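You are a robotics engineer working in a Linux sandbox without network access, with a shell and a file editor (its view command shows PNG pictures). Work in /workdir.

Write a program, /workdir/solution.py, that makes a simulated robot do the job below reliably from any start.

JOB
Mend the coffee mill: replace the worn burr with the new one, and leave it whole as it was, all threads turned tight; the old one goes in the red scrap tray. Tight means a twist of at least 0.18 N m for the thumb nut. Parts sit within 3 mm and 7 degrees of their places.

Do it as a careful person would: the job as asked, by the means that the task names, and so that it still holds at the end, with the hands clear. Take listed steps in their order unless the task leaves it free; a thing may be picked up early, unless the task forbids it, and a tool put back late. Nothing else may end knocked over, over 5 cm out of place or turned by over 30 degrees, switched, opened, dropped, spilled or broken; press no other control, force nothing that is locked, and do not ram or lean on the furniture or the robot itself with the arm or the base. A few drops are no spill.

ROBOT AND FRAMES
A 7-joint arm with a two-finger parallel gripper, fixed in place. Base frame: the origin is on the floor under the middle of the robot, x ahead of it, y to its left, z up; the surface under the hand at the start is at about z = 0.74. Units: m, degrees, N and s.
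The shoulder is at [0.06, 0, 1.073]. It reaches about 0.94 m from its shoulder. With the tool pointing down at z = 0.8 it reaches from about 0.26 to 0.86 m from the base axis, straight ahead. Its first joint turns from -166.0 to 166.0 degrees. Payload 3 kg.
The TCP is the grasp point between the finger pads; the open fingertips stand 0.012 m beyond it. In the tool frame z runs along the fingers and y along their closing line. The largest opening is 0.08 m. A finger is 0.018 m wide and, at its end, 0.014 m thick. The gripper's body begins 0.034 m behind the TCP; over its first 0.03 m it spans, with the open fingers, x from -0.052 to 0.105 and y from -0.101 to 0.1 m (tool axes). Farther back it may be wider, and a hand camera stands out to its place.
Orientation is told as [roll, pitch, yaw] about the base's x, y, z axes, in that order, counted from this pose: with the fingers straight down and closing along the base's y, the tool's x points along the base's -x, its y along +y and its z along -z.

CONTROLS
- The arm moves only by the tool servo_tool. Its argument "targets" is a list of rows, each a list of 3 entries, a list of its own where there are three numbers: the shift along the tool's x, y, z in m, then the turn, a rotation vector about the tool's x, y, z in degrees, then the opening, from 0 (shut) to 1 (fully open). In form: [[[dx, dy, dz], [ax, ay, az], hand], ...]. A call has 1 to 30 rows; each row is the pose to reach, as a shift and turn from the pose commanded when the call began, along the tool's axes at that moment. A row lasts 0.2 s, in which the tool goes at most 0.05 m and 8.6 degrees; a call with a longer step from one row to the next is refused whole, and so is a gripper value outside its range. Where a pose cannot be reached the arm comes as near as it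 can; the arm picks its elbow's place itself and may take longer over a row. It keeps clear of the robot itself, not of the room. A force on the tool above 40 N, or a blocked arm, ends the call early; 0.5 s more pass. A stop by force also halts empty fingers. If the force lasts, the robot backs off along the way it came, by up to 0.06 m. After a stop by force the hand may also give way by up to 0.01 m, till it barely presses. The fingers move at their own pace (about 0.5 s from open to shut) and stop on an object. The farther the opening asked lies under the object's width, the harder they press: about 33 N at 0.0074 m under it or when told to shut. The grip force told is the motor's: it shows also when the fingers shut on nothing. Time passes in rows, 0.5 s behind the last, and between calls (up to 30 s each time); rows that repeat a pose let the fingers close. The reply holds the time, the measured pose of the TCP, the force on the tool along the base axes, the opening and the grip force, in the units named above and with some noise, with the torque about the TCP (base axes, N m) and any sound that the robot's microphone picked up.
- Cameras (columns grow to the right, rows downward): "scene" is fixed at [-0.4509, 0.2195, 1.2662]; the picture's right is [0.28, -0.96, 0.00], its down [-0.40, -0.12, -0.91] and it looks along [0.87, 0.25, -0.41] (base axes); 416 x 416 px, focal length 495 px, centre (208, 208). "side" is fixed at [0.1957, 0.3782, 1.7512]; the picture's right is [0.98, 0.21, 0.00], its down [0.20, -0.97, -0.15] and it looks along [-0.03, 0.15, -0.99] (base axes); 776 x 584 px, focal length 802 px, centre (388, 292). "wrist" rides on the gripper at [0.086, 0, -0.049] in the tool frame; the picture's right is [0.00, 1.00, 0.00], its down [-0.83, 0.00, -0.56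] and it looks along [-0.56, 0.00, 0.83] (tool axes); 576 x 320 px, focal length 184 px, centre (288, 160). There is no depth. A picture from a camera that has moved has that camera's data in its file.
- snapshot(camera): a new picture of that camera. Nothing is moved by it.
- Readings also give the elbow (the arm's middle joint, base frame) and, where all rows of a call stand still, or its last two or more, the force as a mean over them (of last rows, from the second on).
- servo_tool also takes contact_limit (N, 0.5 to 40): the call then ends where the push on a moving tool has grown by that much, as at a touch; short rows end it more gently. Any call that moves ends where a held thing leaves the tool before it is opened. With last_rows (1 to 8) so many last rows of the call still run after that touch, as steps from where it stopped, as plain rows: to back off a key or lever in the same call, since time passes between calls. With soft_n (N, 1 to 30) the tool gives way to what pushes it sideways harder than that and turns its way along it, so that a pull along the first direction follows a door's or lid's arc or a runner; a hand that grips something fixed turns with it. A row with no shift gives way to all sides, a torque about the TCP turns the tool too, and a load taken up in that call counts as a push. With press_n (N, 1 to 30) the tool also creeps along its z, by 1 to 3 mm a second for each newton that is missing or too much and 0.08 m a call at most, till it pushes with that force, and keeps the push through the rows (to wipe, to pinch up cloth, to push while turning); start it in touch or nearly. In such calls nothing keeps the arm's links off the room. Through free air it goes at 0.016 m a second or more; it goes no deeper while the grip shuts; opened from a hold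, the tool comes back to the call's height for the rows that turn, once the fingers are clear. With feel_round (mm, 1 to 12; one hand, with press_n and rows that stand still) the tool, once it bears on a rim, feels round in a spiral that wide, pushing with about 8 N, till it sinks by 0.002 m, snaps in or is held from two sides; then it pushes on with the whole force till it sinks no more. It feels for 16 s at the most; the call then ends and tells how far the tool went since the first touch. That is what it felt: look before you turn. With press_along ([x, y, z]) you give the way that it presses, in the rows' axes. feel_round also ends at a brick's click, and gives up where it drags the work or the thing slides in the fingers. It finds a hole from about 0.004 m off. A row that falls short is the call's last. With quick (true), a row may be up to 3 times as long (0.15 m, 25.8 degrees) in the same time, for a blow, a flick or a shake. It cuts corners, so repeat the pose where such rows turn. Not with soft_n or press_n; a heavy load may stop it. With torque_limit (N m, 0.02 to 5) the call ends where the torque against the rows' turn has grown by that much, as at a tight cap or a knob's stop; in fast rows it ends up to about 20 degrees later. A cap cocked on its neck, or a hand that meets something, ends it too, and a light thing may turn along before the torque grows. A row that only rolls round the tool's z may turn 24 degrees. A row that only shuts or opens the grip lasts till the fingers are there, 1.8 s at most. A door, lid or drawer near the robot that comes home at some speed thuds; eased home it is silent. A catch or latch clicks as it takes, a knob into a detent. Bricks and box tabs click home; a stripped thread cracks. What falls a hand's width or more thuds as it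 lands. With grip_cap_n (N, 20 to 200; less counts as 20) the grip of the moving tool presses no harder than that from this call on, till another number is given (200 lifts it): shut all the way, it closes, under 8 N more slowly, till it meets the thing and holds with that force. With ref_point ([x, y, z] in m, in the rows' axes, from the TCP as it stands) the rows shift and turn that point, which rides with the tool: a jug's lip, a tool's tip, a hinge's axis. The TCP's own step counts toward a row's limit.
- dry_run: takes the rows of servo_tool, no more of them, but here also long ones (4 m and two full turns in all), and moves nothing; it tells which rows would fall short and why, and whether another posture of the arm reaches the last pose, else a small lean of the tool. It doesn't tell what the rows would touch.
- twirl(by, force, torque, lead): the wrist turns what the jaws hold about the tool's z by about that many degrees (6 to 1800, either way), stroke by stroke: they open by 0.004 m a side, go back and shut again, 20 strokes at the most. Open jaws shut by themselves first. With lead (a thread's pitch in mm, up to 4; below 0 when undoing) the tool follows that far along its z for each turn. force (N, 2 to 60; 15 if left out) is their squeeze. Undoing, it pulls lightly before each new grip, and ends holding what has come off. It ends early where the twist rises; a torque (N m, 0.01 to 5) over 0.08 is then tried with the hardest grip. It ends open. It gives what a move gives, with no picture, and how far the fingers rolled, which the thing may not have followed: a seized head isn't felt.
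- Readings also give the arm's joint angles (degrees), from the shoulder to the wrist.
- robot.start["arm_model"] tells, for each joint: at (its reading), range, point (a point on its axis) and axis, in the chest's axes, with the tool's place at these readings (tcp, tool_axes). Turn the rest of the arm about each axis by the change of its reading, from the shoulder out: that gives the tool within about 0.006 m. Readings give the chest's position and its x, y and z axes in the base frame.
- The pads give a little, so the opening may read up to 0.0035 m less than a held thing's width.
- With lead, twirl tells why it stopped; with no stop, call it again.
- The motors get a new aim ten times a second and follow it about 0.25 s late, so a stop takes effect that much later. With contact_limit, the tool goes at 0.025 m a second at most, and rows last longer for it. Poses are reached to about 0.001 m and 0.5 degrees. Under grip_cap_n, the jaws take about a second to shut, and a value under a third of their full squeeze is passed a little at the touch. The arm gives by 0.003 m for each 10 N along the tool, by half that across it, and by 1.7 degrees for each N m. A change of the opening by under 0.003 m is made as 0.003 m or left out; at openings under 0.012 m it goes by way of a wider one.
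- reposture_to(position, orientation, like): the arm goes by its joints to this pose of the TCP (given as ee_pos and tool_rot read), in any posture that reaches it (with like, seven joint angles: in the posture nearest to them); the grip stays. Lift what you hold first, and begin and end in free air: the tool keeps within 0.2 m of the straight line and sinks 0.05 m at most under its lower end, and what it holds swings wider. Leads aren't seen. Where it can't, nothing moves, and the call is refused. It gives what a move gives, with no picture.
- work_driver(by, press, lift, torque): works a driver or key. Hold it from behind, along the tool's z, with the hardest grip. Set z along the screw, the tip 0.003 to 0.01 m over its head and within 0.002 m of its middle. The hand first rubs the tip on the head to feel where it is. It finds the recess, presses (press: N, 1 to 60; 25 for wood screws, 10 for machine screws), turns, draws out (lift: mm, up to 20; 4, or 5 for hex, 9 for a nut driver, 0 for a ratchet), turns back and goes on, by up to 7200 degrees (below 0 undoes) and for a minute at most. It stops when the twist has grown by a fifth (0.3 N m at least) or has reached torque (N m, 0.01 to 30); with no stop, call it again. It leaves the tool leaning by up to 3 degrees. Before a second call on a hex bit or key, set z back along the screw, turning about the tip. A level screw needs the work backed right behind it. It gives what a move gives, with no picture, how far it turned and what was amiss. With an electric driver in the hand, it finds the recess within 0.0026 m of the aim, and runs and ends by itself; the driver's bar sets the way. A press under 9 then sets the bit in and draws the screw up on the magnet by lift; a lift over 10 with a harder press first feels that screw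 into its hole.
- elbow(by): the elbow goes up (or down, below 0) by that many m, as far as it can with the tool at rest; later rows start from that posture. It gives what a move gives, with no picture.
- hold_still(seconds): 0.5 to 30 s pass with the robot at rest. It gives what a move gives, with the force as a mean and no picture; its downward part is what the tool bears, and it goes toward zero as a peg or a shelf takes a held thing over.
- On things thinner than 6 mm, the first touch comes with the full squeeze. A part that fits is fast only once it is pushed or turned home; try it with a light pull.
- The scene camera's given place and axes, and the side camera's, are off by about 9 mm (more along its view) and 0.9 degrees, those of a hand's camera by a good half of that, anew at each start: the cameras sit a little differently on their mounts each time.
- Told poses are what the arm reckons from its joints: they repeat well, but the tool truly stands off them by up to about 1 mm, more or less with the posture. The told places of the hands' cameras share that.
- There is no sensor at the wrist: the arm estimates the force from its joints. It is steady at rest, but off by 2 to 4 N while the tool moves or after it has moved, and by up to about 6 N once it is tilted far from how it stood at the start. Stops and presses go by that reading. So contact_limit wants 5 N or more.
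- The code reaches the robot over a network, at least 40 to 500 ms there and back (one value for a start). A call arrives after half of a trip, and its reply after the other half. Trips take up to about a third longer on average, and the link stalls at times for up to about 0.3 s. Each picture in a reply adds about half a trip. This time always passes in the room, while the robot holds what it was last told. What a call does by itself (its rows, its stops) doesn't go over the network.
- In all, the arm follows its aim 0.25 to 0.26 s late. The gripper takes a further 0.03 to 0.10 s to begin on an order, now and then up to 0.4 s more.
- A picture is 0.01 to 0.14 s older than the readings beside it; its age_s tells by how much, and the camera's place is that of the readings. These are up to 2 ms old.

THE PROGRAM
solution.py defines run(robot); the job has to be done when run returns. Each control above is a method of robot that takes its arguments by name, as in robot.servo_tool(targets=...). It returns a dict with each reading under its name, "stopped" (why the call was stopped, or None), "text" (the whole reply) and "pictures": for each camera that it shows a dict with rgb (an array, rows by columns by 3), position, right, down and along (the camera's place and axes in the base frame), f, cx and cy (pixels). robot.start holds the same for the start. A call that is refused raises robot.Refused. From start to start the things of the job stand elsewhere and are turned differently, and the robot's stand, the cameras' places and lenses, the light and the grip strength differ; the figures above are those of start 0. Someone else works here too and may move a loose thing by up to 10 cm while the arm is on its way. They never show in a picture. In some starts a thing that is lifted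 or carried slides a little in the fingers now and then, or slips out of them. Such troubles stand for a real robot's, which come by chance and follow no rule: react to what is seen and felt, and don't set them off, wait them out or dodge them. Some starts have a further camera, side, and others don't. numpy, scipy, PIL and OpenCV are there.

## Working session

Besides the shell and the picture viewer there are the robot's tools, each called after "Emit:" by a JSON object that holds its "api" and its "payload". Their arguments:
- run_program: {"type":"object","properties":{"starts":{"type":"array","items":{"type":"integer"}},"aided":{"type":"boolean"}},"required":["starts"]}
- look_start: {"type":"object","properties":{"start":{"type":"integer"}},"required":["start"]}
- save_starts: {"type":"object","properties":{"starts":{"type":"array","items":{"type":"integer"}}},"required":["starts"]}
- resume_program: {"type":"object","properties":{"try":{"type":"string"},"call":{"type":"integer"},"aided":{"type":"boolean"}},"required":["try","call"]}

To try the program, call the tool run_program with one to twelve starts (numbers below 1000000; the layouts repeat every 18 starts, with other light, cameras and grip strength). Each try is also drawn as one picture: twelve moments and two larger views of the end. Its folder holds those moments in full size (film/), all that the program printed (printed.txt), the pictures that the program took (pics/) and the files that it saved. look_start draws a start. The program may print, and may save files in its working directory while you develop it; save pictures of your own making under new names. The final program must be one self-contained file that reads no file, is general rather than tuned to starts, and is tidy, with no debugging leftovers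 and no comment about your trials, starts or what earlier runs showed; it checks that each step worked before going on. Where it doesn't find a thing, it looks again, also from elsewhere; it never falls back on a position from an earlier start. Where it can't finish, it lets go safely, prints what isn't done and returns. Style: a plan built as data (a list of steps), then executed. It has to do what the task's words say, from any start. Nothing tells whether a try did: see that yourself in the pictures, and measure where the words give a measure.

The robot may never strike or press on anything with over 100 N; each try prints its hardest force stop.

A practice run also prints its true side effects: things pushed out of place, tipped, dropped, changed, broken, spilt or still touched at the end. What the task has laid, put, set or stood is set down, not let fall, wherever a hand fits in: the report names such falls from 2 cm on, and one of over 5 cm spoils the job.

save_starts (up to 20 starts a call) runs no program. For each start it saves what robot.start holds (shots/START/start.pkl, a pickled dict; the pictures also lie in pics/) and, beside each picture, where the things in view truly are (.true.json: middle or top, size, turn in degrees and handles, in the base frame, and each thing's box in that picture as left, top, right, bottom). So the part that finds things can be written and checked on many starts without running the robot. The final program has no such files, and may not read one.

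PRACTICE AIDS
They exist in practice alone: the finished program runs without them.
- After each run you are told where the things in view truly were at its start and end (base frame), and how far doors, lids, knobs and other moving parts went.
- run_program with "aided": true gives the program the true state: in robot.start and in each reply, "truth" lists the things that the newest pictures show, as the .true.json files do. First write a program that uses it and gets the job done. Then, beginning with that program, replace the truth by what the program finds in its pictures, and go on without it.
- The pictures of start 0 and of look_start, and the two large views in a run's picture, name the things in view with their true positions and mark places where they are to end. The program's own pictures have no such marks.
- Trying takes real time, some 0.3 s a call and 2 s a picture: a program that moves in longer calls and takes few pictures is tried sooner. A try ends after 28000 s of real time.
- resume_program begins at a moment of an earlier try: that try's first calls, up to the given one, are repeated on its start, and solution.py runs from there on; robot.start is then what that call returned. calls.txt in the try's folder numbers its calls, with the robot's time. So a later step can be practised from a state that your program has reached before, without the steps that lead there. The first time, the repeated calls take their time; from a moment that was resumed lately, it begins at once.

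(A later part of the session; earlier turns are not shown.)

```bash
cd /workdir; cat src/c_shapes.py src/c_things.py src/e_bench.py
```

```text
# ------------------------------------------------------------------------------ shapes

def segment(a, b, spacing):
    """Points and tangents along a straight edge."""
    length = np.sqrt((b - a) @ (b - a))
    count = int(round(length / spacing))
    shares = (np.arange(count)[:, None] + 0.5) / max(count, 1)
    return a + shares * (b - a), np.broadcast_to((b - a) / length, (count, 3))


def passage(points, rays, low, high):
    """How far along each ray it enters and leaves a box."""
    near, far = ((corner - points) / np.where(rays == 0, 1e-9, rays) for corner in (low, high))
    return np.maximum(np.minimum(near, far).max(1), 0), np.maximum(near, far).min(1)


class Lathe:
    """A solid turned about an upright axis from (radius, height) corners, foot first."""

    def __init__(self, corners, bore=0.0, rings=None, at=(0, 0, 0), hollow=False):
        self.radii, self.heights = np.transpose(corners) / 1000
        self.bore, self.at, self.hollow = bore / 1000, np.divide(at, 1000), hollow
        ends = [(bore, corners[0][1]), (bore, corners[-1][1])] if bore else []
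        self.rings = np.divide(list(corners if rings is None else rings) + ends, 1000)

    def blocks(self, points, rays):
        widest, points = self.radii.max(), points - self.at
        enter, leave = passage(points, rays, (-widest, -widest, self.heights[0]), (widest, widest, self.heights[-1]))
        blocked = leave > enter + 5e-4
        along = np.linspace(enter[blocked], leave[blocked], 16)[1:-1]
        x, y, z = points[blocked].T[:, None] + rays[blocked].T[:, None] * along
        radius = np.hypot(x, y)
        inside = (radius > self.bore) & (radius < np.interp(z, self.heights, self.radii) - 3e-4)
        blocked[blocked] = inside.any(0) & ~(self.hollow & inside.all(0))
        return blocked

    def depth(self, points):
        x, y, z = (points - self.at).T
        radius = np.hypot(x, y)
        return np.min([np.interp(z, self.heights, self.radii) - radius, radius - self.bore if self.bore else radius + 1,
                       z - self.heights[0], self.heights[-1] - z], 0) - self.hollow

    def lines(self, eye, spacing):
        """Points and tangents of its rings, and of its flanks as the eye sees them."""
        for radius, height in self.rings:
            count = int(max(10, 2 * np.pi * radius / spacing))
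            out = heading(np.arange(count) * 360 / count)
            yield self.at + radius * out + height * UP, out[:, [1, 0, 2]] * (-1, 1, 0)
        eye = eye - self.at
        for r0, r1, z0, z1 in zip(self.radii, self.radii[1:], self.heights, self.heights[1:]):
            cosine = (r0 + (r1 - r0) / (z1 - z0) * (eye[2] - z0)) / max(np.hypot(*eye[:2]), 1e-6)
            if abs(cosine) < 1:
                for out in heading(bearing(eye) + np.degrees(np.arccos(cosine)) * np.array([-1, 1])):
                    yield segment(self.at + r0 * out + z0 * UP, self.at + r1 * out + z1 * UP, spacing)

    def surface(self, spacing):
        corners, rings = np.c_[self.radii, self.heights], []
        for a, b in zip(corners, corners[1:]):
            for radius, z in np.linspace(a, b, int(np.linalg.norm(b - a) / spacing) + 2):
                angles = np.linspace(0, 360, int(2 * np.pi * radius / spacing) + 6, endpoint=False)
                rings.append(self.at + radius * heading(angles) + z * UP)
        return np.unique(np.vstack(rings), axis=0)


class Block:
    """A box between two corners."""

    def __init__(self, low, high):
        self.low, self.high = np.divide(low, 1000), np.divide(high, 1000)
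        self.corners = box_corners(self.low, self.high)

    def blocks(self, points, rays):
        enter, leave = passage(points, rays, self.low + 2e-4, self.high - 2e-4)
        return leave > enter

    def depth(self, points):
        return -box_distance(points, self.low, self.high)

    def lines(self, eye, spacing):
        return [segment(self.corners[i], self.corners[i | bit], spacing)
                for i in range(8) for bit in (1, 2, 4) if not i & bit]

    def surface(self, spacing):
        points = grid(*(np.linspace(a, b, int((b - a) / spacing) + 2) for a, b in zip(self.low, self.high)))
        return points[box_distance(points[:, :2], self.low[:2], self.high[:2]) > -1e-4]


class Sheet:
    """A flat piece of card with three or four corners, of whose sides the first few are free edges."""

    def __init__(self, corners, free):
        self.corners, self.free = np.divide(corners, 1000), free
        self.sides = np.roll(self.corners, -1, 0) - self.corners
        self.normal = np.cross(*self.sides[:2])

    def blocks(self, points, rays):
        along = (self.corners[0] - points) @ self.normal / (rays @ self.normal + 1e-15)
        inward = np.cross(self.normal, self.sides)
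        inside = (points + along[:, None] * rays) @ inward.T > np.sum(self.corners * inward, 1)
        return (along > 0.002) & inside.all(1)

    def lines(self, eye, spacing):
        return [segment(corner, corner + side, spacing) for corner, side in zip(self.corners[:self.free], self.sides)]

    def surface(self, spacing):
        a, b, c, d = self.corners[[0, 1, 2, -1]]
        s, t = grid(*(np.linspace(0, 1, int(np.linalg.norm(e) / spacing) + 2) for e in (b - a, d - a))).T[..., None]
        return (a + s * (b - a)) * (1 - t) + (d + s * (c - d)) * t


class Shape:
    """Solids, given in millimetres, that make up one rigid body."""

    def __init__(self, *solids, spacing=0.002):
        self.solids, self.spacing = solids, spacing
        self.cloud = np.vstack([solid.surface(1.5 * spacing) for solid in solids])

    def hides(self, points, eye):
        """Which of the points it hides from the eye."""
        rays = eye - points
        rays /= np.linalg.norm(rays, axis=1, keepdims=True)
        return np.any([solid.blocks(points, rays) for solid in self.solids], 0)

    def depths(self, frame, points):
        """How deep each point lies in the shape at this pose; below zero if it is outside."""
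        return np.max([solid.depth(apply(inverse(frame), points)) for solid in self.solids], 0)

    def outline(self, eye, spacing=None):
        """The edges that the eye sees, as points and tangents in the shape's own frame."""
        lines = [line for solid in self.solids for line in solid.lines(eye, spacing or self.spacing)]
        points, tangents = map(np.vstack, zip(*lines))
        seen = ~self.hides(points, eye)
        return points[seen], tangents[seen]


# ------------------------------------------------------------------------------ things

# Colours as ranges of (log red - log green, log green - log blue, log green).
BROWN = (0.33, 0.45, -3), (0.75, 1.9, 0)
BRASS = (0.05, 0.45, -3), (0.38, 2.4, 1)
BEECH = (0.12, 0.16, -1.6), (0.34, 0.55, 1)
RED = (0.35, -0.15, -4), (2.2, 0.45, 0)
STEEL = (-0.08, -0.1, -4), (0.18, 0.22, 1)
BLACK = (-0.1, -0.15, -4), (0.35, 0.4, -1)
WHITE = (-0.06, -0.06, -0.45), (0.14, 0.2, 1)
ANY_COLOUR = (-9, -9, -9), (9, 9, 9)


@dataclass(eq=False)
class Thing:
    """A rigid thing, with its origin at the middle of its foot."""
    name: str
    shape: Shape
    symmetry: int      # the turn about its upright axis after which it looks the same; 0 if round
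    colour: tuple
    patch: np.ndarray  # points of it that have this colour

    def resting(self, turn):
        """Its pose, turned like this, when it rests on a level top over the origin."""
        frame = pose(turn=turn_of(turn))
        middle = apply(frame, self.shape.solids[0].heights.mean() * UP)
        return pose(-np.r_[middle[:2], apply(frame, self.shape.cloud)[:, 2].min()]) @ frame


@dataclass(eq=False)
class Part(Thing):
    seat: float        # height of its foot above the table in the whole mill
    grip: float        # height above its foot of the TCP that holds it
    waists: tuple      # its cylinders, as (distance from its axis, lowest height, greatest height)
    width: float       # what the fingers read on them
    tumbles: tuple     # turns that leave it lying stably on a level top
    proof: float       # likeness from which it counts as found where nothing leads one to expect it

    def centre_lines(self, frame):
        """Points a millimetre apart along the axis of each cylinder."""
        return [apply(frame, grid([x], [0], np.arange(low, high, 0.001))) for x, low, high in self.waists]


SPINDLE_TOP = 0.155
THREAD_LENGTH = 0.007  # how far above its seat the nut leaves the thread
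THREAD_PITCH = 0.00125
TRAY_FLOOR = 0.004
NUT_CORNERS = [(8, 0), (8, 4), (12.6, 4.1), (12.6, 14.4), (11.9, 15)]
NUT_RINGS = [(8, 0), (12.6, 4.1), (11.9, 15)]

MILL = Thing("mill", Shape(
    Block((-58, -58, 0), (58, 58, 7)), Block((-52, -52, 7), (52, 52, 74)), Block((-56, -56, 74), (56, 56, 79)),
    Lathe([(23, 79), (23, 86), (41, 95), (53, 107)], rings=[(54, 107), (50, 107.5)], hollow=True),
    Lathe([(4, 82), (4, 155)], rings=[]), spacing=0.004), 90, BROWN, Block((-30, -30, 25), (30, 30, 85)).corners)
WHOLE_MILL = replace(MILL, shape=Shape(
    *MILL.shape.solids[:-1], Lathe([(10.5, 107), (10.5, 143)], rings=[]),
    Lathe(NUT_CORNERS, 3.9, NUT_RINGS[1:], at=(0, 0, 143)), spacing=0.003))
TRAY = Thing("scrap tray", Shape(Block((-55, -42.5, 0), (55, 42.5, 20)), spacing=0.004),
             180, RED, Block((-42, -30, 6), (42, 30, 16)).corners)
LEAFLET = Thing("leaflet stand", Shape(
    Sheet([(96, 210, 1), (-96, 210, 1), (-96, -210, 1), (96, -210, 1)], 3),
    Sheet([(96, 210, 1), (-56, 210, 265), (-56, -210, 265), (96, -210, 1)], 3),
    *(Sheet([(-90, y, 1), (96, y, 1), (-10, y, 184)], 0) for y in (-130, 130)), spacing=0.008),
    360, WHITE, np.array([(x, y, z) for x, z in ((-70, 0), (60, 0), (20, 132), (-40, 237)) for y in (-180, 0, 180)]) / 1000)

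NUT = Part("thumb nut", Shape(Lathe(NUT_CORNERS, 3.9, NUT_RINGS)), 0, BRASS, Block((-7, -7, 5), (7, 7, 11)).corners,
           seat=0.143, grip=0.0145, waists=((0, 0.004, 0.015),), width=0.0248,
           tumbles=((0, 90, 0), (0, 180, 0)), proof=0.48)
HUB = Thing("crank's hub", Shape(Lathe([(10.5, 0), (10.5, 16)], 3.8)), 0, BLACK, Block((-5, -5, 3), (5, 5, 13)).corners)
KNOB = Thing("crank's knob", Shape(Lathe([(7.8, 4), (11.2, 16), (11.1, 22), (8, 31)], rings=[(8, 31)], at=(70, 0, 0))),
             0, BEECH, Block((66, -4, 12), (74, 4, 26)).corners)
CRANK = Part(
    "crank", Shape(*HUB.shape.solids, Block((9, -6, 0), (76, 6, 3)), *KNOB.shape.solids), 360, BEECH, KNOB.patch,
    seat=0.127, grip=0.0145, waists=((0, 0, 0.016), (0.07, 0.013, 0.025)), width=0.0214,
    tumbles=((90, 0, 0), (-90, 0, 0), (73, 3, 0), (-73, 3, 0), (0, 168, 0)), proof=0.5)
NEW_BURR = Part("new burr", Shape(
    Lathe([(16.3, 0), (10.4, 19.5), (10.1, 20), (10.1, 44.4), (9.6, 45)], 3.8, [(16.3, 0), (9.6, 45)])),
    0, STEEL, Block((-5, -5, 14), (5, 5, 38)).corners,
    seat=0.082, grip=0.043, waists=((0, 0.023, 0.045),), width=0.0194, tumbles=((0, 98, 0),), proof=0.39)
WORN_BURR = replace(NEW_BURR, name="worn burr", colour=BROWN)


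def by_outline(part):
    """The part without its colour, which glare or the mirrored hopper can hide; only the nut is too plain for that."""
    return part if part is NUT else replace(part, colour=ANY_COLOUR)


# ------------------------------------------------------------------------------ moving

HOVER = 0.06
OVERHANG = 0.27         # the height up to which things may stand over a place
SAG = 0.005             # how far a load may hang lower than it was last seen
HAND_CORNERS = np.vstack([box_corners(*box) for box in HAND_BOXES])


@dataclass
class Stance:
    tool: np.ndarray
    swing: float
    cost: float


class Bench:
    """The things on the table as last seen, and the ways of the arm among them."""

    def __init__(self, arm):
        self.arm, self.kinematics = arm, arm.kinematics
        self.height = 0.74
        self.places = {}                  # each thing's pose
        self.lost = {}                    # for things without a known pose, the point where they last were
        self.seats = {}                   # each part's pose in the whole mill
        self.bare = self.room = None      # spots of bare table, and the free radius round each
        self.load = self.hold = None      # the part in the hand, and its pose in the tool's frame

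    def lose(self, thing):
        """Notes that a thing is no longer where it was."""
        if thing is self.load:
            self.lost[thing], self.load = self.arm.tool[:3, 3], None
        elif thing in self.places:
            self.lost[thing] = self.places.pop(thing)[:3, 3]

    def on_spindle(self, part):
        return part in self.places and apart(self.places[part], self.seats[part]) < 0.004

    def in_tray(self, points):
        if TRAY not in self.places:
            return np.zeros(len(points), bool)
        walls = TRAY.shape.solids[0]
        return box_distance(apply(inverse(self.places[TRAY]), points)[:, :2], walls.low[:2], walls.high[:2]) < 0

    def floor(self, centre, radius, step):
        """Spots on the table or in the tray round a centre."""
        spots = disc(np.r_[centre[:2], self.height], radius, step)
        return spots + np.outer(self.in_tray(spots), UP * TRAY_FLOOR)

    def leeway(self, spots):
        """How far each spot lies from the table's edge and from the end of the arm's reach."""
        edges = ConvexHull(self.bare[:, :2]).equations
        reach = np.linalg.norm((spots - self.kinematics.shoulder)[:, :2], axis=1)
        return np.minimum(-(spots[:, :2] @ edges[:, :2].T + edges[:, 2]).max(1), 0.88 - reach)

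    def cloud(self, without=None):
        return np.asfortranarray(np.vstack([apply(frame, thing.shape.cloud) for thing, frame in self.places.items()
                                            if thing is not without] + [-UP]))

    def can_rest(self, part, frame):
        """Whether a lost part at this pose would touch something and sink into nothing."""
        if any(twin.shape is part.shape and apart(frame, place) < 0.01 for twin, place in self.places.items()):
            return False
        points = apply(frame, part.shape.cloud)
        sunk = max(part.shape.depths(frame, self.cloud()).max(), MILL.shape.depths(self.places[MILL], points).max(),
                   self.height - points[:, 2].min())
        return -0.006 < sunk < 0.004

    def screens(self, without=None):
        """All that may hide something from the camera, as (shape, pose) pairs."""
        places = {**self.places, **({self.load: self.arm.tool @ self.hold} if self.load else {})}
        return [(thing.shape, frame) for thing, frame in places.items() if thing is not without]

    def way_down(self, tool, step):
        """Poses of the tool from this one up to where nothing stands over it."""
        return (backed(tool, by) for by in np.arange(0, max(self.height + OVERHANG - tool[2, 3], step) + step / 2, step))

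    def hand_cost(self, tool, opening, cloud):
        """What the hand lacks of ample room at this pose and on its way down to it."""
        fingers, tips = finger_boxes(opening), np.inf
        body = apply(tool, HAND_CORNERS)[:, 2].min() - self.height
        if body < 0.002 or (tool[2, :3] * fingers[:2]).min(1).sum(1).min() + tool[2, 3] < self.height + 0.0007:
            return np.inf
        for stop in self.way_down(tool, HOVER):
            if (body := min(body, clearance(stop, HAND_BOXES, cloud, 0.025))) < 0.002:
                return np.inf
        for by in (0, 0.02, 0.04):
            if (tips := min(tips, clearance(backed(tool, by), fingers, cloud, 0.008))) < 0.0007:
                return np.inf
        return 0.025 - body + 0.008 - tips

    def choose(self, options, opening):
        """Of (tool pose, cost) options the one that best suits hand and arm, or None."""
        cloud, best = self.cloud(), Stance(None, 0, np.inf)
        for tool, cost in sorted(options, key=lambda option: option[1]):
            if cost >= best.cost:
                break
            if not self.kinematics.spans(tool):
                continue
            cost += self.hand_cost(tool, opening, cloud)
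            for swing in (0, -30, 30, -60, 60):
                if cost + 1e-4 * abs(swing) >= best.cost:
                    break
                postures = [self.kinematics.posture(stop, swing) for stop in self.way_down(tool, 2 * HOVER)]
                if any(joints is None for joints in postures):
                    continue
                room = min(self.kinematics.link_clearance(joints, cloud) for joints in postures)
                strain = max(0, abs(postures[0][6] - self.kinematics.roll_middle) - 100) + max(0, 55 - postures[0][3])
                total = cost + 1e-4 * (abs(swing) + strain) + max(0, 0.035 - room)
                if room > 0.005 and total < best.cost:
                    best = Stance(tool, swing, total)
        return best if best.cost < np.inf else None

    def path_clearance(self, start, end):
        """The least room that arm, hand and load have between two postures."""
        cloud, boxes = self.cloud(), HAND_BOXES + finger_boxes(self.arm.width)
        if self.load:
            load = apply(self.hold, self.load.shape.cloud)
            boxes += ((load.min(0), load.max(0) + (0, 0, SAG)),)
        least = np.inf
        for joints in np.linspace(start, end, int(np.abs(end - start).max() / 4) + 8):
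            tool = self.kinematics.forward(joints)
            least = min(least, clearance(tool, boxes, cloud), self.kinematics.link_clearance(joints, cloud),
                        tool[2, 3] - self.height - 0.04)
        return least

    def go(self, target, swing=0.0):
        """Takes the tool to the target: up, across by the lowest way that is clear, and down."""
        arm, here, final = self.arm, self.arm.tool, self.kinematics.posture(target, swing)
        if final is None:
            raise Failed("the arm does not reach there")
        if apart(here, target) < 0.015 and np.abs(final - arm.joints).max() < 15:
            arm.line(target)
            return
        most_room, way = 0.003, None
        lowest = (min if self.load else max)(here[2, 3], target[2, 3])
        for level in np.arange(lowest, self.height + 0.5, 0.015):
            stops = [at_height(end, max(end[2, 3], level)) for end in (here, target)] + [target]
            postures = [self.kinematics.solve(stops[0], arm.joints), self.kinematics.posture(stops[1], swing), final]
            room = -np.inf if any(joints is None for joints in postures) else self.path_clearance(*postures[:2])
            if room > most_room:
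                most_room, way = room, zip(stops, postures)
            if room > (0.012 if self.load else 0.018):
                break
        if not way:
            raise Failed("there is no clear way for the arm")
        for stop, joints in way:
            if np.abs(joints - arm.joints).max() > 1 and not arm.swing(stop, joints):
                raise Failed("the arm met something on its way")
```

```bash
cd /workdir; sed -n 1,420p src/g_job.py
```

```text
# ----------------------------------------------------------------------------- the job

PLAY = 0.022            # how much wider than a part the fingers open
STROKE = 200            # roll of the wrist in one stroke on the nut
TIGHT = 0.18            # N m on the nut
RIDE = 0.001            # how far the pads are lifted in all as they ride over two ribs of its knurl
OVERSHOOT = 0.006       # how far under its goal a load is aimed, to be sure that it touches
TIPPING = 110           # the tilt up to which a part comes to lie on its side rather than on its head
LEANS = np.arange(-27, 64, 3)


def standing_grasps(part, frame):
    """(Tool pose, cost) options for a part that stands upright."""
    options = []
    for turn, lean in grid(range(0, 360, 15), (0, -10, 10, -20, 20, -28, 28)):
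        off_line = abs(np.sin(np.radians(turn))) * bool(part.symmetry)
        if off_line < 0.6:
            tool = tool_pose(frame[:3, 3] + UP * (part.grip + 0.00012 * abs(lean)), bearing(frame[:3, 0]) + turn, lean)
            options.append((tool, 0.0006 * abs(lean) + 0.03 * off_line))
    return options


def grasp_turns(axis):
    """Turns of the tool whose closing line runs about square to an axis; a roll serves where none is level."""
    for yaw, lean in grid(bearing(axis) + np.arange(0, 360, 15), LEANS):
        turn = tool_pose((0, 0, 0), yaw, lean)
        _, y, z = axis @ turn[:3, :3]
        roll = 0 if abs(y) < 0.3 else (np.degrees(np.arctan2(-y, z)) + 90) % 180 - 90
        if abs(roll) < 42:
            yield turn @ pose(turn=(roll, 0, 0)), 0.0001 * abs(lean) + 0.001 * abs(roll)


def righting_grasps(part, frame):
    """Options for a part that lies anyhow; the nearer to upright the hand can then set it down, the cheaper."""
    axis, options = frame[:3, 2], []
    shifts = grid((-0.009, -0.006, -0.003, 0, 0.003, 0.006, 0.009), [0], (-0.009, -0.006, -0.003, 0))
    for turn, cost in grasp_turns(axis):
        x, askew, z = axis @ turn[:3, :3]
        tilt_left = np.abs(wrap(np.degrees(np.arctan2(-x, -z)) + LEANS[LEANS < 50])).min()
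        for rank, line in enumerate(part.centre_lines(frame)):
            tool = pose(line.mean(0)) @ turn
            across, _, along = np.abs(apply(inverse(tool), line) - shifts[:, None]).T
            for shift, between_pads in zip(shifts, np.sum((across < 0.009) & (along < FINGERTIP), 0)):
                if between_pads >= 6:
                    options.append((tool @ pose(shift), cost + 0.002 * tilt_left + 0.003 * max(0, 10 - between_pads)
                                    + 0.06 * abs(askew) + 0.3 * np.linalg.norm(shift) + 0.02 * rank))
    return options


class Job:
    """The steps of the plan.  Each may be begun again after a part has slipped."""

    def __init__(self, robot):
        self.arm = Arm(robot)
        self.bench = Bench(self.arm)
        self.sight = Sight(robot, self.bench)
        self.places = self.bench.places
        self.tried = []         # the awkward holds attempted so far

    def survey(self):
        self.sight.survey()

    # Taking

    def plan_grasp(self, part):
        """A stance at a part, the opening for it, and whether that hold also serves to put the part on."""
        bench, frame, opening = self.bench, self.places[part], part.width + PLAY
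        options = standing_grasps(part, frame) if tilt_of(frame) < 1 else []
        if part.symmetry:
            to_seat = bench.seats[part] @ inverse(frame)
            options = [(tool, cost + there.cost) for tool, cost in options
                       if (there := bench.choose([(to_seat @ tool, 0)], opening))]
        if stance := bench.choose(options, opening):
            return stance, opening, True
        others, shut = bench.cloud(without=part), finger_boxes(part.width + 0.002)
        others = np.vstack([others[np.linalg.norm(others - frame[:3, 3], axis=1) < 0.13], -UP])
        options = [(tool, cost + 0.05 * sum(np.abs(tool - before).max() < 0.35 and apart(tool, before) < 0.015
                                            for before in self.tried))
                   for tool, cost in righting_grasps(part, frame) if clearance(tool, shut, others) > 0]
        for opening in (opening, opening - 0.6 * PLAY):
            if stance := bench.choose(options, opening):
                self.tried.append(stance.tool)
                return stance, opening, False
        raise Failed(f"the hand cannot get at the {part.name}")

    def reach_for(self, part, stance, just_found):
        """Brings the open fingers round a part; False if it turns out not to be where it was."""
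        arm, before = self.arm, self.places[part]
        self.bench.go(backed(stance.tool, HOVER), stance.swing)
        if self.bench.on_spindle(part):
            if self.sight.see_on_spindle(part) is None:
                self.bench.lose(part)
        elif tilt_of(before) < 1:
            if not self.sight.spot(part, [self.sight.look()], before[:3, 3], 0.12) and not just_found:
                self.bench.lose(part)
        if part not in self.places:
            return False
        now = self.places[part]
        change = now @ inverse(before) if part.symmetry else pose((now - before)[:3, 3])
        if apart(now, before) > 0.008 or abs(turn_of(change)[2]) > 10:
            return False
        grasp = change @ stance.tool
        arm.line(backed(grasp, HOVER - 0.015))
        if not arm.line(grasp, step=0.005, contact_limit=7) and arm.tool[2, 3] > grasp[2, 3] + 0.002:
            arm.line(backed(grasp, HOVER))
            self.bench.lose(part)
            return False
        return True

    def grip(self, part, force=200):
        """Shuts the fingers on a part; False if they do not read its width."""
        self.arm.set_fingers(0, grip_cap_n=force)
        return abs(self.arm.width - part.width) < 0.003

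    def take_up(self, part):
        """Notes the gripped part as the load, squared up between the pads, and lifts it clear; False if it sticks."""
        arm, bench = self.arm, self.bench
        clear = bench.height + SPINDLE_TOP + 0.025 - self.places[part][2, 3] if bench.on_spindle(part) else 0.04
        hold = inverse(arm.tool) @ self.places.pop(part)
        waist = min((line.mean(0) for line in part.centre_lines(hold)), key=np.linalg.norm)
        square = np.degrees(np.cross(hold[:3, 2], hold[:3, 2] * (1, 0, 1)))
        bench.load, bench.hold, arm.holding = part, pose(waist * (1, 0, 1), square) @ pose(-waist) @ hold, True
        if not arm.line(raised(arm.aim, clear), step=0.008, contact_limit=20):
            self.give_up(part)
        return bench.load is part

    def pick_up(self, part, just_found):
        """Makes one attempt at a part; an awkward hold only serves to stand it on the bare table."""
        stance, opening, serves = self.plan_grasp(part)
        self.arm.set_fingers(opening)
        if not self.reach_for(part, stance, just_found):
            return
        if not self.grip(part):
            self.let_go(opening)
            self.bench.lose(part)
        elif part is NUT and self.sight.finds_nut_reversed():
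            self.let_go(opening)
        elif self.take_up(part) and not serves:
            self.set_down(part)

    def take(self, part):
        """Gets a part into the hand the right way up."""
        for _ in range(10):
            if self.bench.load is part:
                return
            if lost := part not in self.places:
                self.sight.hunt(part)
            if part is NUT and self.bench.on_spindle(part):
                self.unscrew()
            else:
                self.pick_up(part, just_found=lost)
        raise Failed(f"the {part.name} could not be taken")

    # Laying down

    def let_go(self, opening):
        self.arm.set_fingers(opening)
        self.bench.load = None
        self.arm.line(backed(self.arm.aim, HOVER))

    def leave(self, part, place):
        self.places[part] = place
        self.let_go(part.width + PLAY)

    def give_up(self, part):
        """Takes the open hand away from a part that will have to be looked for again."""
        self.bench.lose(part)
        self.let_go(part.width + PLAY)

    def carry(self, goals, above):
        """Brings the load over the best of some (pose, cost) goals, and gives that goal."""
        part, hold = self.bench.load, self.bench.hold
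        stance = self.bench.choose([(goal @ inverse(hold), cost) for goal, cost in goals], part.width + PLAY)
        if not stance:
            raise Failed(f"the hand has no room to put the {part.name} down")
        self.bench.go(raised(stance.tool, above), stance.swing)
        return stance.tool @ hold

    def lower(self, goal, above):
        """Lines the load up over a goal and lowers it till it touches; tells how far short it stays."""
        self.arm.line(raised(goal, above) @ inverse(self.bench.hold), step=0.01)
        self.arm.line(raised(goal, -OVERSHOOT) @ inverse(self.bench.hold), step=0.003, contact_limit=6)
        return self.shortfall(goal)

    def shortfall(self, goal):
        return (self.arm.tool @ self.bench.hold)[2, 3] - goal[2, 3]

    def rests(self, part):
        """(Pose, cost) of the most upright ways in which the hand can bring its load down on a level top.

        A part that would only tip back onto its head is turned farther, and let go just above the top.
        """
        bench = self.bench
        leaned = sorted((part.resting(tool_pose((0, 0, 0), 0, lean) @ bench.hold) for lean in LEANS), key=tilt_of)
        for gap in (0, 0.004, 0.008, 0.012):
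            rests = [rest for rest in [np.eye(4)] + leaned if np.isfinite(bench.hand_cost(
                raised(rest, bench.height + gap) @ inverse(bench.hold), part.width, -UP[None]))]
            if rests and tilt_of(rests[0]) < TIPPING:
                break
        return [(raised(rest, gap and gap + OVERSHOOT), 0.002 * tilt + 0.03 * (tilt > 1) + 0.05 * (tilt > TIPPING))
                for rest, tilt in zip(rests[:8], map(tilt_of, rests))]

    def parking_goals(self, part):
        """(Pose, cost) goals on bare table, well away from its edges and from the other things."""
        bench, goals = self.bench, []
        spots, room = bench.bare[bench.room > 0.03], bench.room[bench.room > 0.03]
        gap = np.min([np.linalg.norm((spots - frame[:3, 3])[:, :2], axis=1) for frame in self.places.values()], 0)
        from_mill = np.linalg.norm(spots - self.places[MILL][:3, 3], axis=1)
        costs = (0.3 * np.maximum(0, 0.08 - room) + 0.2 * np.maximum(0, 0.12 - gap)
                 + 0.1 * np.abs(from_mill - 0.18) + 0.4 * np.maximum(0, 0.18 - bench.leeway(spots)))
        costs[gap < 0.06] = np.inf
        cloud, rests = bench.cloud(), self.rests(part)
        for _ in range(16):
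            best = costs.argmin()
            for yaw in range(0, 360, 15):
                turned = upright(spots[best], yaw)
                for rest, cost in rests:
                    points = apply(rest, part.shape.cloud)
                    far_end = apply(turned, apply(rest, part.patch.mean(0)) * (1, 1, 0))
                    if (np.linalg.norm(spots - far_end, axis=1).min() < 0.004
                            and clearance(turned, [(points.min(0), points.max(0))], cloud) > 0.03):
                        goals.append((turned @ rest, costs[best] + cost))
            costs[np.linalg.norm(spots - spots[best], axis=1) < 0.03] = np.inf
        return goals

    def set_down(self, part):
        """Sets the load down on a bare spot of the table, as near to upright as the hand can."""
        bench = self.bench
        for _ in range(4):
            goal = self.carry(self.parking_goals(part), 0.04)
            self.sight.see_hold()
            if self.lower(goal, 0.012) < 0.008:
                self.leave(part, goal)
                if tilt_of(goal) > 1:
                    bench.lose(part)
                    self.sight.examine(part, goal[:3, 3], 0.025)
                return
            bench.room = np.where(np.linalg.norm(bench.bare - goal[:3, 3], axis=1) < 0.06, 0, bench.room)
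            self.arm.line(raised(self.arm.aim, HOVER))
        raise Failed(f"there is no bare spot for the {part.name}")

    def park(self, part):
        self.take(part)
        self.set_down(part)

    def scrap(self, part):
        """Stands a part in the tray."""
        for _ in range(5):
            self.take(part)
            tray = self.places[TRAY]
            goal = self.carry([(tray @ upright((x, y, TRAY_FLOOR), yaw), 0.15 * np.hypot(x, 2 * y))
                               for x, y, yaw in grid((-0.022, 0, 0.022), (-0.01, 0, 0.01), range(0, 360, 15))], 0.05)
            if not self.sight.spot(TRAY, [self.sight.see_hold()], tray[:3, 3], 0.12):
                self.sight.hunt(TRAY)
            elif apart(self.places[TRAY], tray) < 0.015:
                if self.lower(goal, 0.03) < 0.012:
                    self.leave(part, goal)
                    return
                self.arm.line(raised(self.arm.aim, HOVER))
        raise Failed(f"the {part.name} could not be stood in the tray")

    def put_on(self, part):
        """Slides a part onto the spindle: down to its seat or, for the nut, to the start of the thread."""
        arm, seat = self.arm, self.bench.seats[part]
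        rest = raised(seat, THREAD_LENGTH if part is NUT else 0)
        tip = self.bench.height + SPINDLE_TOP - rest[2, 3]
        for radius in (0.004, 0.006, 0.008, 0.008, 0.008):
            self.take(part)
            goal = self.carry([(rest @ upright((0, 0, 0), yaw), 0) for yaw in range(0, 360, part.symmetry or 15)],
                              tip + 0.025)
            self.sight.see_hold()
            if self.lower(goal, tip + 0.008) > 0.0005:
                arm.feel_down(radius)
            if self.shortfall(goal) > min(tip / 2, 0.01):
                arm.line(raised(arm.aim, tip + 0.025 - self.shortfall(goal)), step=0.008)
                self.set_down(part)
                continue
            self.leave(part, goal)
            if self.sits(part, rest):
                return
        raise Failed(f"the {part.name} does not go onto the spindle")

    def sits(self, part, place):
        """Sees whether a part is on the spindle at the height and turn of this place."""
        if self.sight.see_on_spindle(part) is None:
            self.bench.lose(part)
            return False
        miss = inverse(place) @ self.places[part]
        return miss[2, 3] < 0.004 and (not part.symmetry or abs(turn_of(miss)[2]) < 3.5)

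    # The thread

    def find_on_spindle(self, part):
        """Looks again, from elsewhere, for a part that has to be on the spindle."""
        self.sight.hunt(part)
        if not self.bench.on_spindle(part):
            raise Failed(f"the {part.name} has left the spindle")

    def start_stroke(self, sense):
        """Brings the open fingers round the nut, wound up for a stroke; tells how high the nut stands."""
        arm, seat, middle = self.arm, self.bench.seats[NUT], self.arm.kinematics.roll_middle
        yaw = bearing(seat[:3, 3] - arm.kinematics.shoulder) - middle - sense * STROKE / 2
        start = at_height(tool_pose(seat[:3, 3], yaw), self.places[NUT][2, 3] + NUT.grip)
        arm.set_fingers(NUT.width + 0.015)
        if np.linalg.norm((arm.aim - start)[:3, 3]) < 0.005:
            arm.roll(arm.joints[6] - middle - sense * STROKE / 2)
        else:
            self.bench.go(raised(start, 0.04))
        arm.line(start, step=0.01)
        if self.sight.see_on_spindle(NUT) is None:
            self.find_on_spindle(NUT)
            self.bench.go(raised(start, 0.04))
        if abs(self.places[NUT][2, 3] + NUT.grip - arm.aim[2, 3]) > 0.001:
            arm.line(at_height(start, self.places[NUT][2, 3] + NUT.grip), step=0.01)
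        return self.places[NUT][2, 3] - seat[2, 3]

    def turn_nut(self, angle):
        rise = THREAD_PITCH * angle / 360
        self.arm.roll(angle, rise)
        self.places[NUT] = raised(self.places[NUT], rise)

    def unscrew(self):
        """Turns the nut till a light pull finds it free."""
        for _ in range(22):
            rise = self.start_stroke(1)
            if not self.grip(NUT):
                continue
            self.turn_nut(STROKE)
            if rise > THREAD_LENGTH - 0.001:
                gripped = self.arm.aim
                if self.arm.line(raised(gripped, 0.005), step=0.002, contact_limit=6):
                    self.places[NUT] = raised(self.places[NUT], 0.005)
                    self.take_up(NUT)
                    return
                self.arm.line(gripped)
        raise Failed("the thumb nut does not come off")

    def run_down(self):
        """Spins the nut with a light grip, which slips at its seat, till two strokes hardly sink it."""
        rises = [np.inf, np.inf]
        for _ in range(22):
            rise = self.start_stroke(-1)
            if rises[-2] - 0.6 * THREAD_PITCH < rise < 0.003:
                return
            if self.grip(NUT, force=20):
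                self.turn_nut(-STROKE)
                rises.append(rise)
        raise Failed("the thumb nut does not go down its thread")

    def tighten(self):
        """Turns the nut with the hardest grip till the pads ride over its knurl, which takes well over TIGHT."""
        arm = self.arm
        for _ in range(8):
            self.start_stroke(-1)
            widths, twists = [], []
            for _ in range(STROKE // 5 if self.grip(NUT) else 0):
                self.turn_nut(-5)
                widths.append(arm.width)
                twists.append(arm.twist)
                lifts = np.diff(widths)
                if lifts[lifts > 0.00015].sum() > RIDE and np.ptp(twists) > TIGHT:
                    self.let_go(NUT.width + PLAY)
                    return
        raise Failed("the thumb nut does not get tight")

    # The end

    def check_mill(self):
        self.sight.look_from(self.places[MILL][:3, 3], 0.22, 0)
        for part in (NUT, CRANK):
            if self.sight.see_on_spindle(part) is None:
                self.find_on_spindle(part)
        if abs(turn_of(inverse(self.bench.seats[CRANK]) @ self.places[CRANK])[2]) > 7:
            raise Failed("the crank does not point the way it did")

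    def check_scrap(self, part):
        """Sees that the part is still in the tray, and puts it back if it is not."""
        sight, tray = self.sight, self.places[TRAY][:3, 3]
        view = sight.look_from(tray, 0.2, 0)
        if not sight.spot(TRAY, [view], tray, 0.12):
            sight.hunt(TRAY)
        if not sight.spot(part, [view], self.places[TRAY][:3, 3], 0.06):
            sight.hunt(part)
        if not self.bench.in_tray(apply(self.places[part], part.patch)).all():
            self.scrap(part)

    def withdraw(self):
        """Sets down whatever is held, and takes the open hand up and clear."""
        arm, part = self.arm, self.bench.load
        if part:
            try:
                self.set_down(part)
            except Failed:
                arm.line(at_height(arm.aim, self.bench.height), step=0.01, contact_limit=6)
        arm.set_fingers(max(arm.width, NUT.width) + PLAY / 2)
        arm.line(at_height(arm.aim, max(arm.aim[2, 3], self.bench.height + 0.3)))


PLAN = [
    ("look over the mill and its table", Job.survey),
    ("unscrew the thumb nut", Job.take, NUT),
    ("lay the thumb nut aside", Job.park, NUT),
    ("lay the crank aside", Job.park, CRANK),
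    ("stand the worn burr in the scrap tray", Job.scrap, WORN_BURR),
    ("put the new burr on", Job.put_on, NEW_BURR),
    ("put the crank on", Job.put_on, CRANK),
    ("put the thumb nut on", Job.put_on, NUT),
    ("run the thumb nut down", Job.run_down),
    ("tighten the thumb nut", Job.tighten),
    ("check the mill", Job.check_mill),
    ("check the scrap tray", Job.check_scrap, WORN_BURR),
]


def perform(job, action, arguments):
    """Does one step, and begins it again whenever the held part slips out."""
    for _ in range(6):
        try:
```

```bash
cd /workdir; sed -n 420,445p src/g_job.py; sed -n 185,195p src/b_arm.py; cat src/f_sight.py
```

```text
        try:
            return action(job, *arguments)
        except Slipped:
            print(f"The {job.bench.load.name} slipped out of the fingers.")
            job.give_up(job.bench.load)
    raise Failed("the part keeps slipping out")


def run(robot):
    job = Job(robot)
    for index, (_, action, *arguments) in enumerate(PLAN):
        try:
            perform(job, action, arguments)
        except (Failed, robot.Refused) as trouble:
            print(f"Stopped, as {trouble}. Not done: {'; '.join(step[0] for step in PLAN[index:])}.")
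            break
    else:
        print("The mill has its new burr, and the worn one is in the scrap tray.")
    try:
        perform(job, Job.withdraw, ())
    except (Failed, robot.Refused) as trouble:
        print(f"The hand is not clear, as {trouble}.")
                and self.swing(target, joints, halvings - 1))

    def set_fingers(self, opening, **options):
        self.holding = False
        self.rows([((0, 0, 0), (0, 0, 0), opening)] * 2, **options)



# ----------------------------------------------------------------------------- finding

SURE = 0.38     # likeness from which a thing counts as seen where it is expected


class Sight:
    """Finds things with the hand camera, and notes their places on the bench."""

    def __init__(self, robot, bench):
        self.robot, self.bench, self.arm, self.places = robot, bench, bench.arm, bench.places
        self.mount = np.eye(4)      # from the hand camera's told place to its true one

    def look(self):
        picture = self.robot.snapshot(camera="wrist")["pictures"]["wrist"]
        return View(picture, self.mount, self.arm.tool, self.arm.width)

    def look_from(self, spot, height, turn, back=0.0):
        """A view of the spot from about that height, with the hand turned from its middle and drawn back."""
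        outward = bearing(spot - self.arm.kinematics.shoulder)
        yaw = outward - self.arm.kinematics.roll_middle + turn
        place = np.r_[spot[:2], self.bench.height + height] - back * heading(yaw)
        stance = self.bench.choose([(tool_pose(place + shift * heading(outward) + lift * UP, yaw), abs(shift) + lift)
                                    for shift, lift in 0.03 * grid(range(-12, 13), range(7))], self.arm.width)
        if not stance:
            raise Failed("the arm finds no place to look from")
        self.bench.go(stance.tool, stance.swing)
        return self.look()

    def spot(self, thing, views, centre, radius):
        """Seeks a thing that stands on the table near a centre; notes its place if it is there."""
        centre = np.r_[centre[:2], self.bench.height]
        blur = {TRAY: 2, LEAFLET: 4, WHOLE_MILL: 1.5}.get(thing, 1)
        step = 1.6 * blur * min(view.pixel_size(centre) for view in views)
        spots = (self.bench.floor if isinstance(thing, Part) else disc)(centre, radius, step)
        found = resting_sightings(views, thing, spots, blur, self.bench.screens(thing))
        if thing in self.places:
            found = best_first((score + 0.08 * (apart(frame, self.places[thing]) < 0.006), frame) for score, frame in found)
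        if not found or found[0][0] < SURE:
            return False
        self.places[thing] = found[0][1]
        return True

    def look_round(self, spot, height):
        """Views of a spot from up to three sides, as far as the arm gets there."""
        views = []
        for turn in sorted((-110, 0, 110), reverse=bool(self.arm.joints[6] < self.arm.kinematics.roll_middle)):
            with suppress(Failed):
                views.append(self.look_from(spot, height, turn))
        return views

    def lying(self, part, views, centre, radius):
        """Sightings of a part that stands or lies on the table near a centre."""
        blur = 2 if part is CRANK else 1
        spots = self.bench.floor(centre, radius, 1.6 * blur * min(view.pixel_size(centre) for view in views))
        return best_first(sighting for tumble in (None, *part.tumbles)
                          for sighting in resting_sightings(views, part, spots, blur, self.bench.screens(), tumble))

    def examine(self, part, centre, radius):
        """Looks closely for a lost part that lies any way up; notes its place if it is there."""
        bench, screens = self.bench, self.bench.screens()
        views = self.look_round(centre, centre[2] - bench.height + 0.1)
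        if len(views) < 2:
            return False
        level = self.lying(part, views, centre, radius + 0.03)
        found = best_first(level + spindle_sightings(views, part, bench.seats[part], screens))
        found = [(score, frame) for score, frame in found if bench.can_rest(part, frame)]
        if not found or found[0][0] < part.proof + 0.1:
            spots = ball(centre, radius, 0.003)
            spots = spots[(spots[:, 2] > bench.height + 0.005) & (MILL.shape.depths(self.places[MILL], spots) < -0.005)]
            in_hopper = centre[2] > self.places[MILL][2, 3] + NEW_BURR.seat
            free = (free_crank_sightings(views, spots, screens) if part is CRANK else
                    free_sightings(views, by_outline(part) if in_hopper and part is NEW_BURR else part, spots, screens))
            if in_hopper and part is NUT:
                free += hopper_nut_sightings(views, self.places[MILL], screens)
            free += [sighting for _, frame in level[:2] for sighting in leaning_sightings(views, part, frame, screens)]
            found = best_first(found + [(score - 0.03, frame) for score, frame in free if bench.can_rest(part, frame)])
        if not found or found[0][0] < part.proof:
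            return False
        frame = found[0][1]
        self.places[part] = upright(frame[:3, 3], bearing(frame[:3, 0])) if tilt_of(frame) < 8 else frame
        return True

    def scan(self, thing, spot):
        """Looks for a lost thing on the table round a spot; notes its place if it is there."""
        views = self.look_round(spot, 0.22)
        if not views or not isinstance(thing, Part):
            return bool(views) and self.spot(thing, views, spot, 0.2)
        examined = [-UP]
        level = [sighting for sighting in self.lying(thing, views, spot, 0.2) if self.bench.can_rest(thing, sighting[1])]
        for score, frame in level[:4]:
            middle = thing.centre_lines(frame)[0].mean(0)
            if score > thing.proof - 0.1 and np.linalg.norm(np.array(examined) - middle, axis=1).min() > 0.02:
                examined.append(middle)
                if self.examine(thing, middle, 0.025):
                    return True
        return False

    def hunt(self, thing):
        """Looks for a thing where it last was, in the hopper, and from one place after another round the mill."""
        bench, mill = self.bench, self.places[MILL][:3, 3]
        bench.lose(thing)
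        last = np.r_[bench.lost.get(thing, mill)[:2], bench.height]
        spots = [last]
        for distance, count in ((0.15, 5), (0.33, 9)):
            ring = mill + distance * heading(bearing(last - mill) + np.arange(1, count + 1) * 360 / count)
            spots += [spot for spot in ring if np.linalg.norm(bench.bare - spot, axis=1).min() < 0.08]
        looks = [partial(self.scan, thing, spot) for spot in spots]
        if isinstance(thing, Part):
            looks.insert(int(np.linalg.norm(last - mill) > 0.06), partial(self.examine, thing, mill + 0.11 * UP, 0.06))
        if not any(look() for look in looks):
            raise Failed(f"the {thing.name} is nowhere to be seen")

    def see_hold(self):
        """Sees whether the held part has slid in the fingers; gives the view."""
        view, part, tool = self.look(), self.bench.load, self.arm.tool
        expected, model = tool @ self.bench.hold, by_outline(part)
        axes = tool @ pose(turn=(0, 30, 0))      # its z runs across the line of sight, where a slide shows
        slides = np.outer(np.arange(-0.012, 0.0121, 0.0007), axes[:3, 2])
        turns = [pose(turn=tool[:3, 1] * angle) @ pose(-tool[:3, 3]) @ expected for angle in range(-30, 31, 3)]
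        frames = [fit([view], part.shape, frame, (0.0002, 0.0002, 0.002, 0.3, 4 if part is CRANK else 0.5, 0.3), axes)
                  for frame in [expected] + search([view], model, tool[:3, 3] + slides, turns, 1.5)]
        far = inverse(tool) @ frames[-1] @ inverse(self.bench.hold)
        handicaps = (0, 0.06, 0.15 + 0.006 * np.linalg.norm(turn_of(far)) + 10 * np.linalg.norm(far[:3, 3]))
        scores = [view.likeness(model, frame) - handicap for frame, handicap in zip([expected] + frames, handicaps)]
        self.bench.hold = inverse(tool) @ ([expected] + frames)[np.argmax(scores)]
        return view

    def finds_nut_reversed(self):
        """Sees which way up the gripped nut is, as its collar shows only from close by; True if not as noted."""
        view, noted = self.look(), self.places[NUT]
        frames = noted, noted @ pose(UP * NUT.shape.cloud[:, 2].max(), (180, 0, 0))
        as_noted, turned = (view.likeness(NUT, fit([view], NUT.shape, frame, [0.0015] * 3 + [3] * 3)) for frame in frames)
        if turned > as_noted + 0.05:
            self.places[NUT] = frames[1]
        return self.places[NUT] is not noted

    def see_on_spindle(self, part):
        """Sees how far above its seat a part stands on the spindle; None if it is not there."""
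        seat = self.bench.seats[part]
        found = spindle_sightings([self.look()], part, seat, self.bench.screens(part))
        if not found or found[0][0] < (0.2 if part is NUT else SURE):
            return None
        frame = found[0][1]
        self.places[part] = upright((*seat[:2, 3], frame[2, 3]), bearing(frame[:3, 0]))
        return frame[2, 3] - seat[2, 3]

    def find_mill(self):
        """Finds the mill roughly, and gives the view from above that shows it."""
        reach = disc(np.r_[self.arm.kinematics.shoulder[:2], self.bench.height], 0.92, 0.006)
        guesses = []
        for camera in ("side", "scene", "wrist"):
            if camera in self.robot.start["pictures"] and not any(score > 0.5 for score, _ in guesses):
                guesses += resting_sightings([View(self.robot.start["pictures"][camera])], WHOLE_MILL, reach, 2)
        spots = [frame[:3, 3] for _, frame in best_first(guesses)[:3]]
        for spot in spots + [0.6 * heading(angle) for angle in (0, 35, -35, 70, -70, 105, -105)]:
            for turn in (-45, 60):
                view = self.look_from(spot, 0.37, turn, back=0.06)
                if self.spot(WHOLE_MILL, [view], spot, 0.25):
                    return view
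        raise Failed("the mill is nowhere to be seen")

    def feel_table_height(self, mill):
        """Touches the top of the nut with shut fingers."""
        self.arm.set_fingers(0)
        stack = NUT.seat + NUT.shape.cloud[:, 2].max() + FINGERTIP
        above = pose(mill[:3, 3] + UP * (stack + 0.012)) @ pose(turn=turn_of(self.arm.aim))
        self.arm.line(above)
        if self.arm.line(raised(above, -0.03), step=0.002, contact_limit=6):
            raise Failed("the fingers did not meet the top of the mill")
        self.bench.height = self.arm.tool[2, 3] - stack - 0.0003
        self.arm.line(above)

    def survey(self):
        """Measures the mill and the hand camera's place, then finds the other things and the bare table."""
        bench, views = self.bench, [self.find_mill()]
        mill = self.places[WHOLE_MILL]
        for height, turn in ((0.25, -120), (0.25, 0), (0.25, 120), (0.2, 90), (0.2, 0), (0.2, -90)):
            views.append(self.look_from(mill[:3, 3], height, turn))
        mill = calibrate(views[1:], mill)
        self.feel_table_height(mill)
        mill = calibrate(views[1:], at_height(mill, bench.height))
        if likeness(views[1:], WHOLE_MILL, mill) < 0.5:
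            raise Failed("the mill does not look as it should")
        self.mount = inverse(views[-1].told) @ views[-1].frame
        views[0].frame = views[0].told @ self.mount
        del self.places[WHOLE_MILL]
        self.places[MILL] = mill
        seats = bench.seats = {part: raised(mill, part.seat) for part in (NUT, CRANK, WORN_BURR, NEW_BURR)}
        cranks = spindle_sightings(views[1:], CRANK, seats[CRANK], [(NUT.shape, seats[NUT])])
        if not cranks or cranks[0][0] < SURE:
            raise Failed("the crank is not to be seen on the mill")
        seats[CRANK] = upright(seats[CRANK][:3, 3], bearing(cranks[0][1][:3, 0]))
        self.places.update({part: seats[part] for part in (NUT, CRANK, WORN_BURR)})
        bench.bare, bench.room = bare_table(views, mill[:3, 3], bench.screens())
        self.spot(LEAFLET, views[:4], mill[:3, 3], 0.45)
        for thing in (TRAY, NEW_BURR):
            if not self.spot(thing, views[:4], mill[:3, 3], 0.33):
                self.hunt(thing)
```

```bash
cd /workdir/dev; cat t68.py t70.py; cat /tmp/ed.py; ls /tmp/prep_*; cat mk.sh; cat logs.py
```

```text
from t48 import *
def lean(t): return np.degrees(np.arcsin(t[2,0]))
def prepared(run):
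    job,_=job_at(run); b=job.bench
    for part in (S.NUT,S.CRANK):
        st,op,ok=job.plan_grasp(part); b.hold=S.inverse(st.tool)@job.places.pop(part); b.load=part
        s=b.choose([(g@S.inverse(b.hold),c) for g,c in job.parking_goals(part)],op)
        job.places[part]=s.tool@b.hold; b.load=None
    job.places[S.WORN_BURR]=S.raised(job.places[S.TRAY],.004)
    return job
def lying(xy,yaw,part=S.NEW_BURR): return S.upright((*xy,.74),yaw)@part.resting(S.pose(turn=part.tumbles[0]))
def rounds(job,frame,part=S.NEW_BURR,n=5,tip=40):
    b=job.bench; job.tried=[]; out=[]
    for k in range(n):
        job.places[part]=frame; b.load=None
        try: st,op,ok=job.plan_grasp(part)
        except S.Failed: out.append('NOGRASP'); break
        b.hold=S.inverse(st.tool)@job.places.pop(part); b.load=part
        s=b.choose([(g@S.inverse(b.hold),c) for g,c in job.parking_goals(part)],op)
        if not s: out.append('NOPARK'); break
        g=s.tool@b.hold
        out.append('%.0f/%.3f>%.0f/%.3f t%.0f (%.2f %.2f) y%.0f'%(lean(st.tool),st.cost,lean(s.tool),s.cost,S.tilt_of(g),*g[:2,3],S.bearing(g[:3,2])))
        if S.tilt_of(g)<tip: out.append('OK'); break
        frame=lying(S.apply(g,(0,0,.012))[:2],S.bearing(g[:3,2]),part)
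    b.load=None
    return out
if __name__=='__main__':
    run=sys.argv[1]; job=prepared(run); xy=[float(a) for a in sys.argv[2:4]]
    print({t.name:np.round(f[:2,3],3).tolist() for t,f in job.places.items()})
    for yaw in range(0,360,45):
        t=time.time(); print(yaw,rounds(job,lying(xy,yaw),n=3),'%.0fs'%(time.time()-t),flush=True)
from t68 import *
def cached(run):
    fn=f'/tmp/prep_{run}.pkl'
    if not os.path.exists(fn):
        job=prepared(run); b=job.bench
        pickle.dump((load(run)[0][2],{t.name:f for t,f in job.places.items()},{t.name:f for t,f in b.seats.items()},b.bare,b.room),open(fn,'wb'))
    start,P,seats,bare,room=pickle.load(open(fn,'rb')); job=S.Job(Fake([('start',{},start)])); b=job.bench; b.bare,b.room=bare,room
    TH={t.name:t for t in (S.MILL,S.TRAY,S.LEAFLET,S.NUT,S.CRANK,S.NEW_BURR,S.WORN_BURR)}
    job.places.update({TH[n]:f for n,f in P.items()}); b.seats={TH[n]:f for n,f in seats.items()}
    return job
def draw(job,marks=()):
    b=job.bench; mill=job.places[S.MILL]
    im=np.zeros((400,400,3),np.uint8); px=lambda p:(200+(np.asarray(p)[...,:2]-mill[:2,3])*(500,-500)).round().astype(int)
    for u,r in zip(px(b.bare),b.leeway(b.bare)): im[u[1]-1:u[1]+1,u[0]-1:u[0]+1]=int(60+np.clip(r,0,.18)*900)
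    for th,f in job.places.items():
        for u in px(S.apply(f,th.shape.cloud)): cv2.circle(im,tuple(map(int,u)),0,{S.NUT:(255,255,0),S.CRANK:(0,200,0),S.TRAY:(255,0,0),S.NEW_BURR:(0,255,255)}.get(th,(0,0,255)),-1)
    cv2.line(im,(200,200),tuple(map(int,px((0.06,0)))),(255,0,255),1)
    for xy,c in marks: cv2.circle(im,tuple(map(int,px(xy))),3,c,-1)
    return im
if __name__=='__main__':
    if len(sys.argv)>1:
        for run in RUNS[int(sys.argv[1])::2]: cached(run)
    else: save([(run,draw(cached(run))) for run in RUNS],6,(266,266))
def sub(fn, a, b, n=1):
    s=open(fn).read(); assert s.count(a)>=1, (fn,a); assert n==0 or s.count(a)==n, (fn,a,s.count(a)); open(fn,'w').write(s.replace(a,b))
def between(fn,a,b,new):
    s=open(fn).read(); i=s.index(a); j=s.index(b,i); open(fn,'w').write(s[:i]+new+s[j:])
/tmp/prep_015_start45.pkl
/tmp/prep_015_start46.pkl
/tmp/prep_015_start47.pkl
/tmp/prep_015_start48.pkl
/tmp/prep_015_start50.pkl
/tmp/prep_015_start51.pkl
/tmp/prep_015_start52.pkl
/tmp/prep_016_start49.pkl
/tmp/prep_016_start53.pkl
/tmp/prep_016_start54.pkl
/tmp/prep_016_start55.pkl
/tmp/prep_016_start56.pkl
/tmp/prep_016_start57.pkl
/tmp/prep_016_start58.pkl
/tmp/prep_016_start59.pkl
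/tmp/prep_016_start60.pkl
/tmp/prep_016_start61.pkl
/tmp/prep_016_start62.pkl
#!/bin/sh
cd /workdir; cat src/*.py dev/trace.py "$@" dev/rec.py > solution.py; python -c "import ast;ast.parse(open('solution.py').read())"
import pickle,glob,sys,numpy as np,cv2
sys.path.insert(0,'/workdir/dev'); sys.path.insert(0,'/workdir')
from mont import grid as montage
def load(d): return pickle.load(open(f'/workdir/runs/{d}/log.pkl','rb'))
def snaps(log,cam='wrist'):
    """(picture, last reading, truth, stack, call number)"""
    out=[]; last=log[0][2]
    for i,(n,k,r) in enumerate(log):
        if 'ee_pos' in r: last=r
        if n=='snapshot' and cam in r.get('pictures',{}):
            out.append((r['pictures'][cam],last,{x['name']:x for x in r.get('truth',[])},k['stack'],i))
    return out
def save(ims,cols,size,name='z'):
    cv2.imwrite(f'/workdir/dev/{name}.png',montage(ims,cols,size)[:,:,::-1])
def build(*extra):
    import types
    src=''.join(open(f).read() for f in sorted(glob.glob('/workdir/src/*.py')))
    m=types.ModuleType('sol'); sys.modules['sol']=m; open('/tmp/sol.py','w').write(src); exec(compile(src,'/tmp/sol.py','exec'),m.__dict__); return m
S=build()
def tool_of(r):
    f=S.pose(r['ee_pos']); f[:3,:3]=S.Rotation.from_euler('xyz',r['tool_rot'],degrees=True).as_matrix(); return f@S.FINGERS_DOWN
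def overlay(view,items,centre=None,half=60,k=5):
    im=(np.clip(view.rgb,0,1)*255).astype(np.uint8)
    if centre is None: u0=v0=0
    else:
        u0,v0=(view.project(np.array(centre))-half).round().astype(int)
        im=cv2.getRectSubPix(im,(2*half+1,2*half+1),(float(u0+half),float(v0+half)))
    im=cv2.resize(im,None,fx=k,fy=k,interpolation=cv2.INTER_CUBIC)
    for shape,frame in items:
        p,t=view.outline(shape,frame)
        for u in (view.project(p)-(u0,v0)+.5)*k:
            if abs(u).max()<5000: cv2.circle(im,(int(u[0]),int(u[1])),1,(0,255,255),-1)
    return im
```

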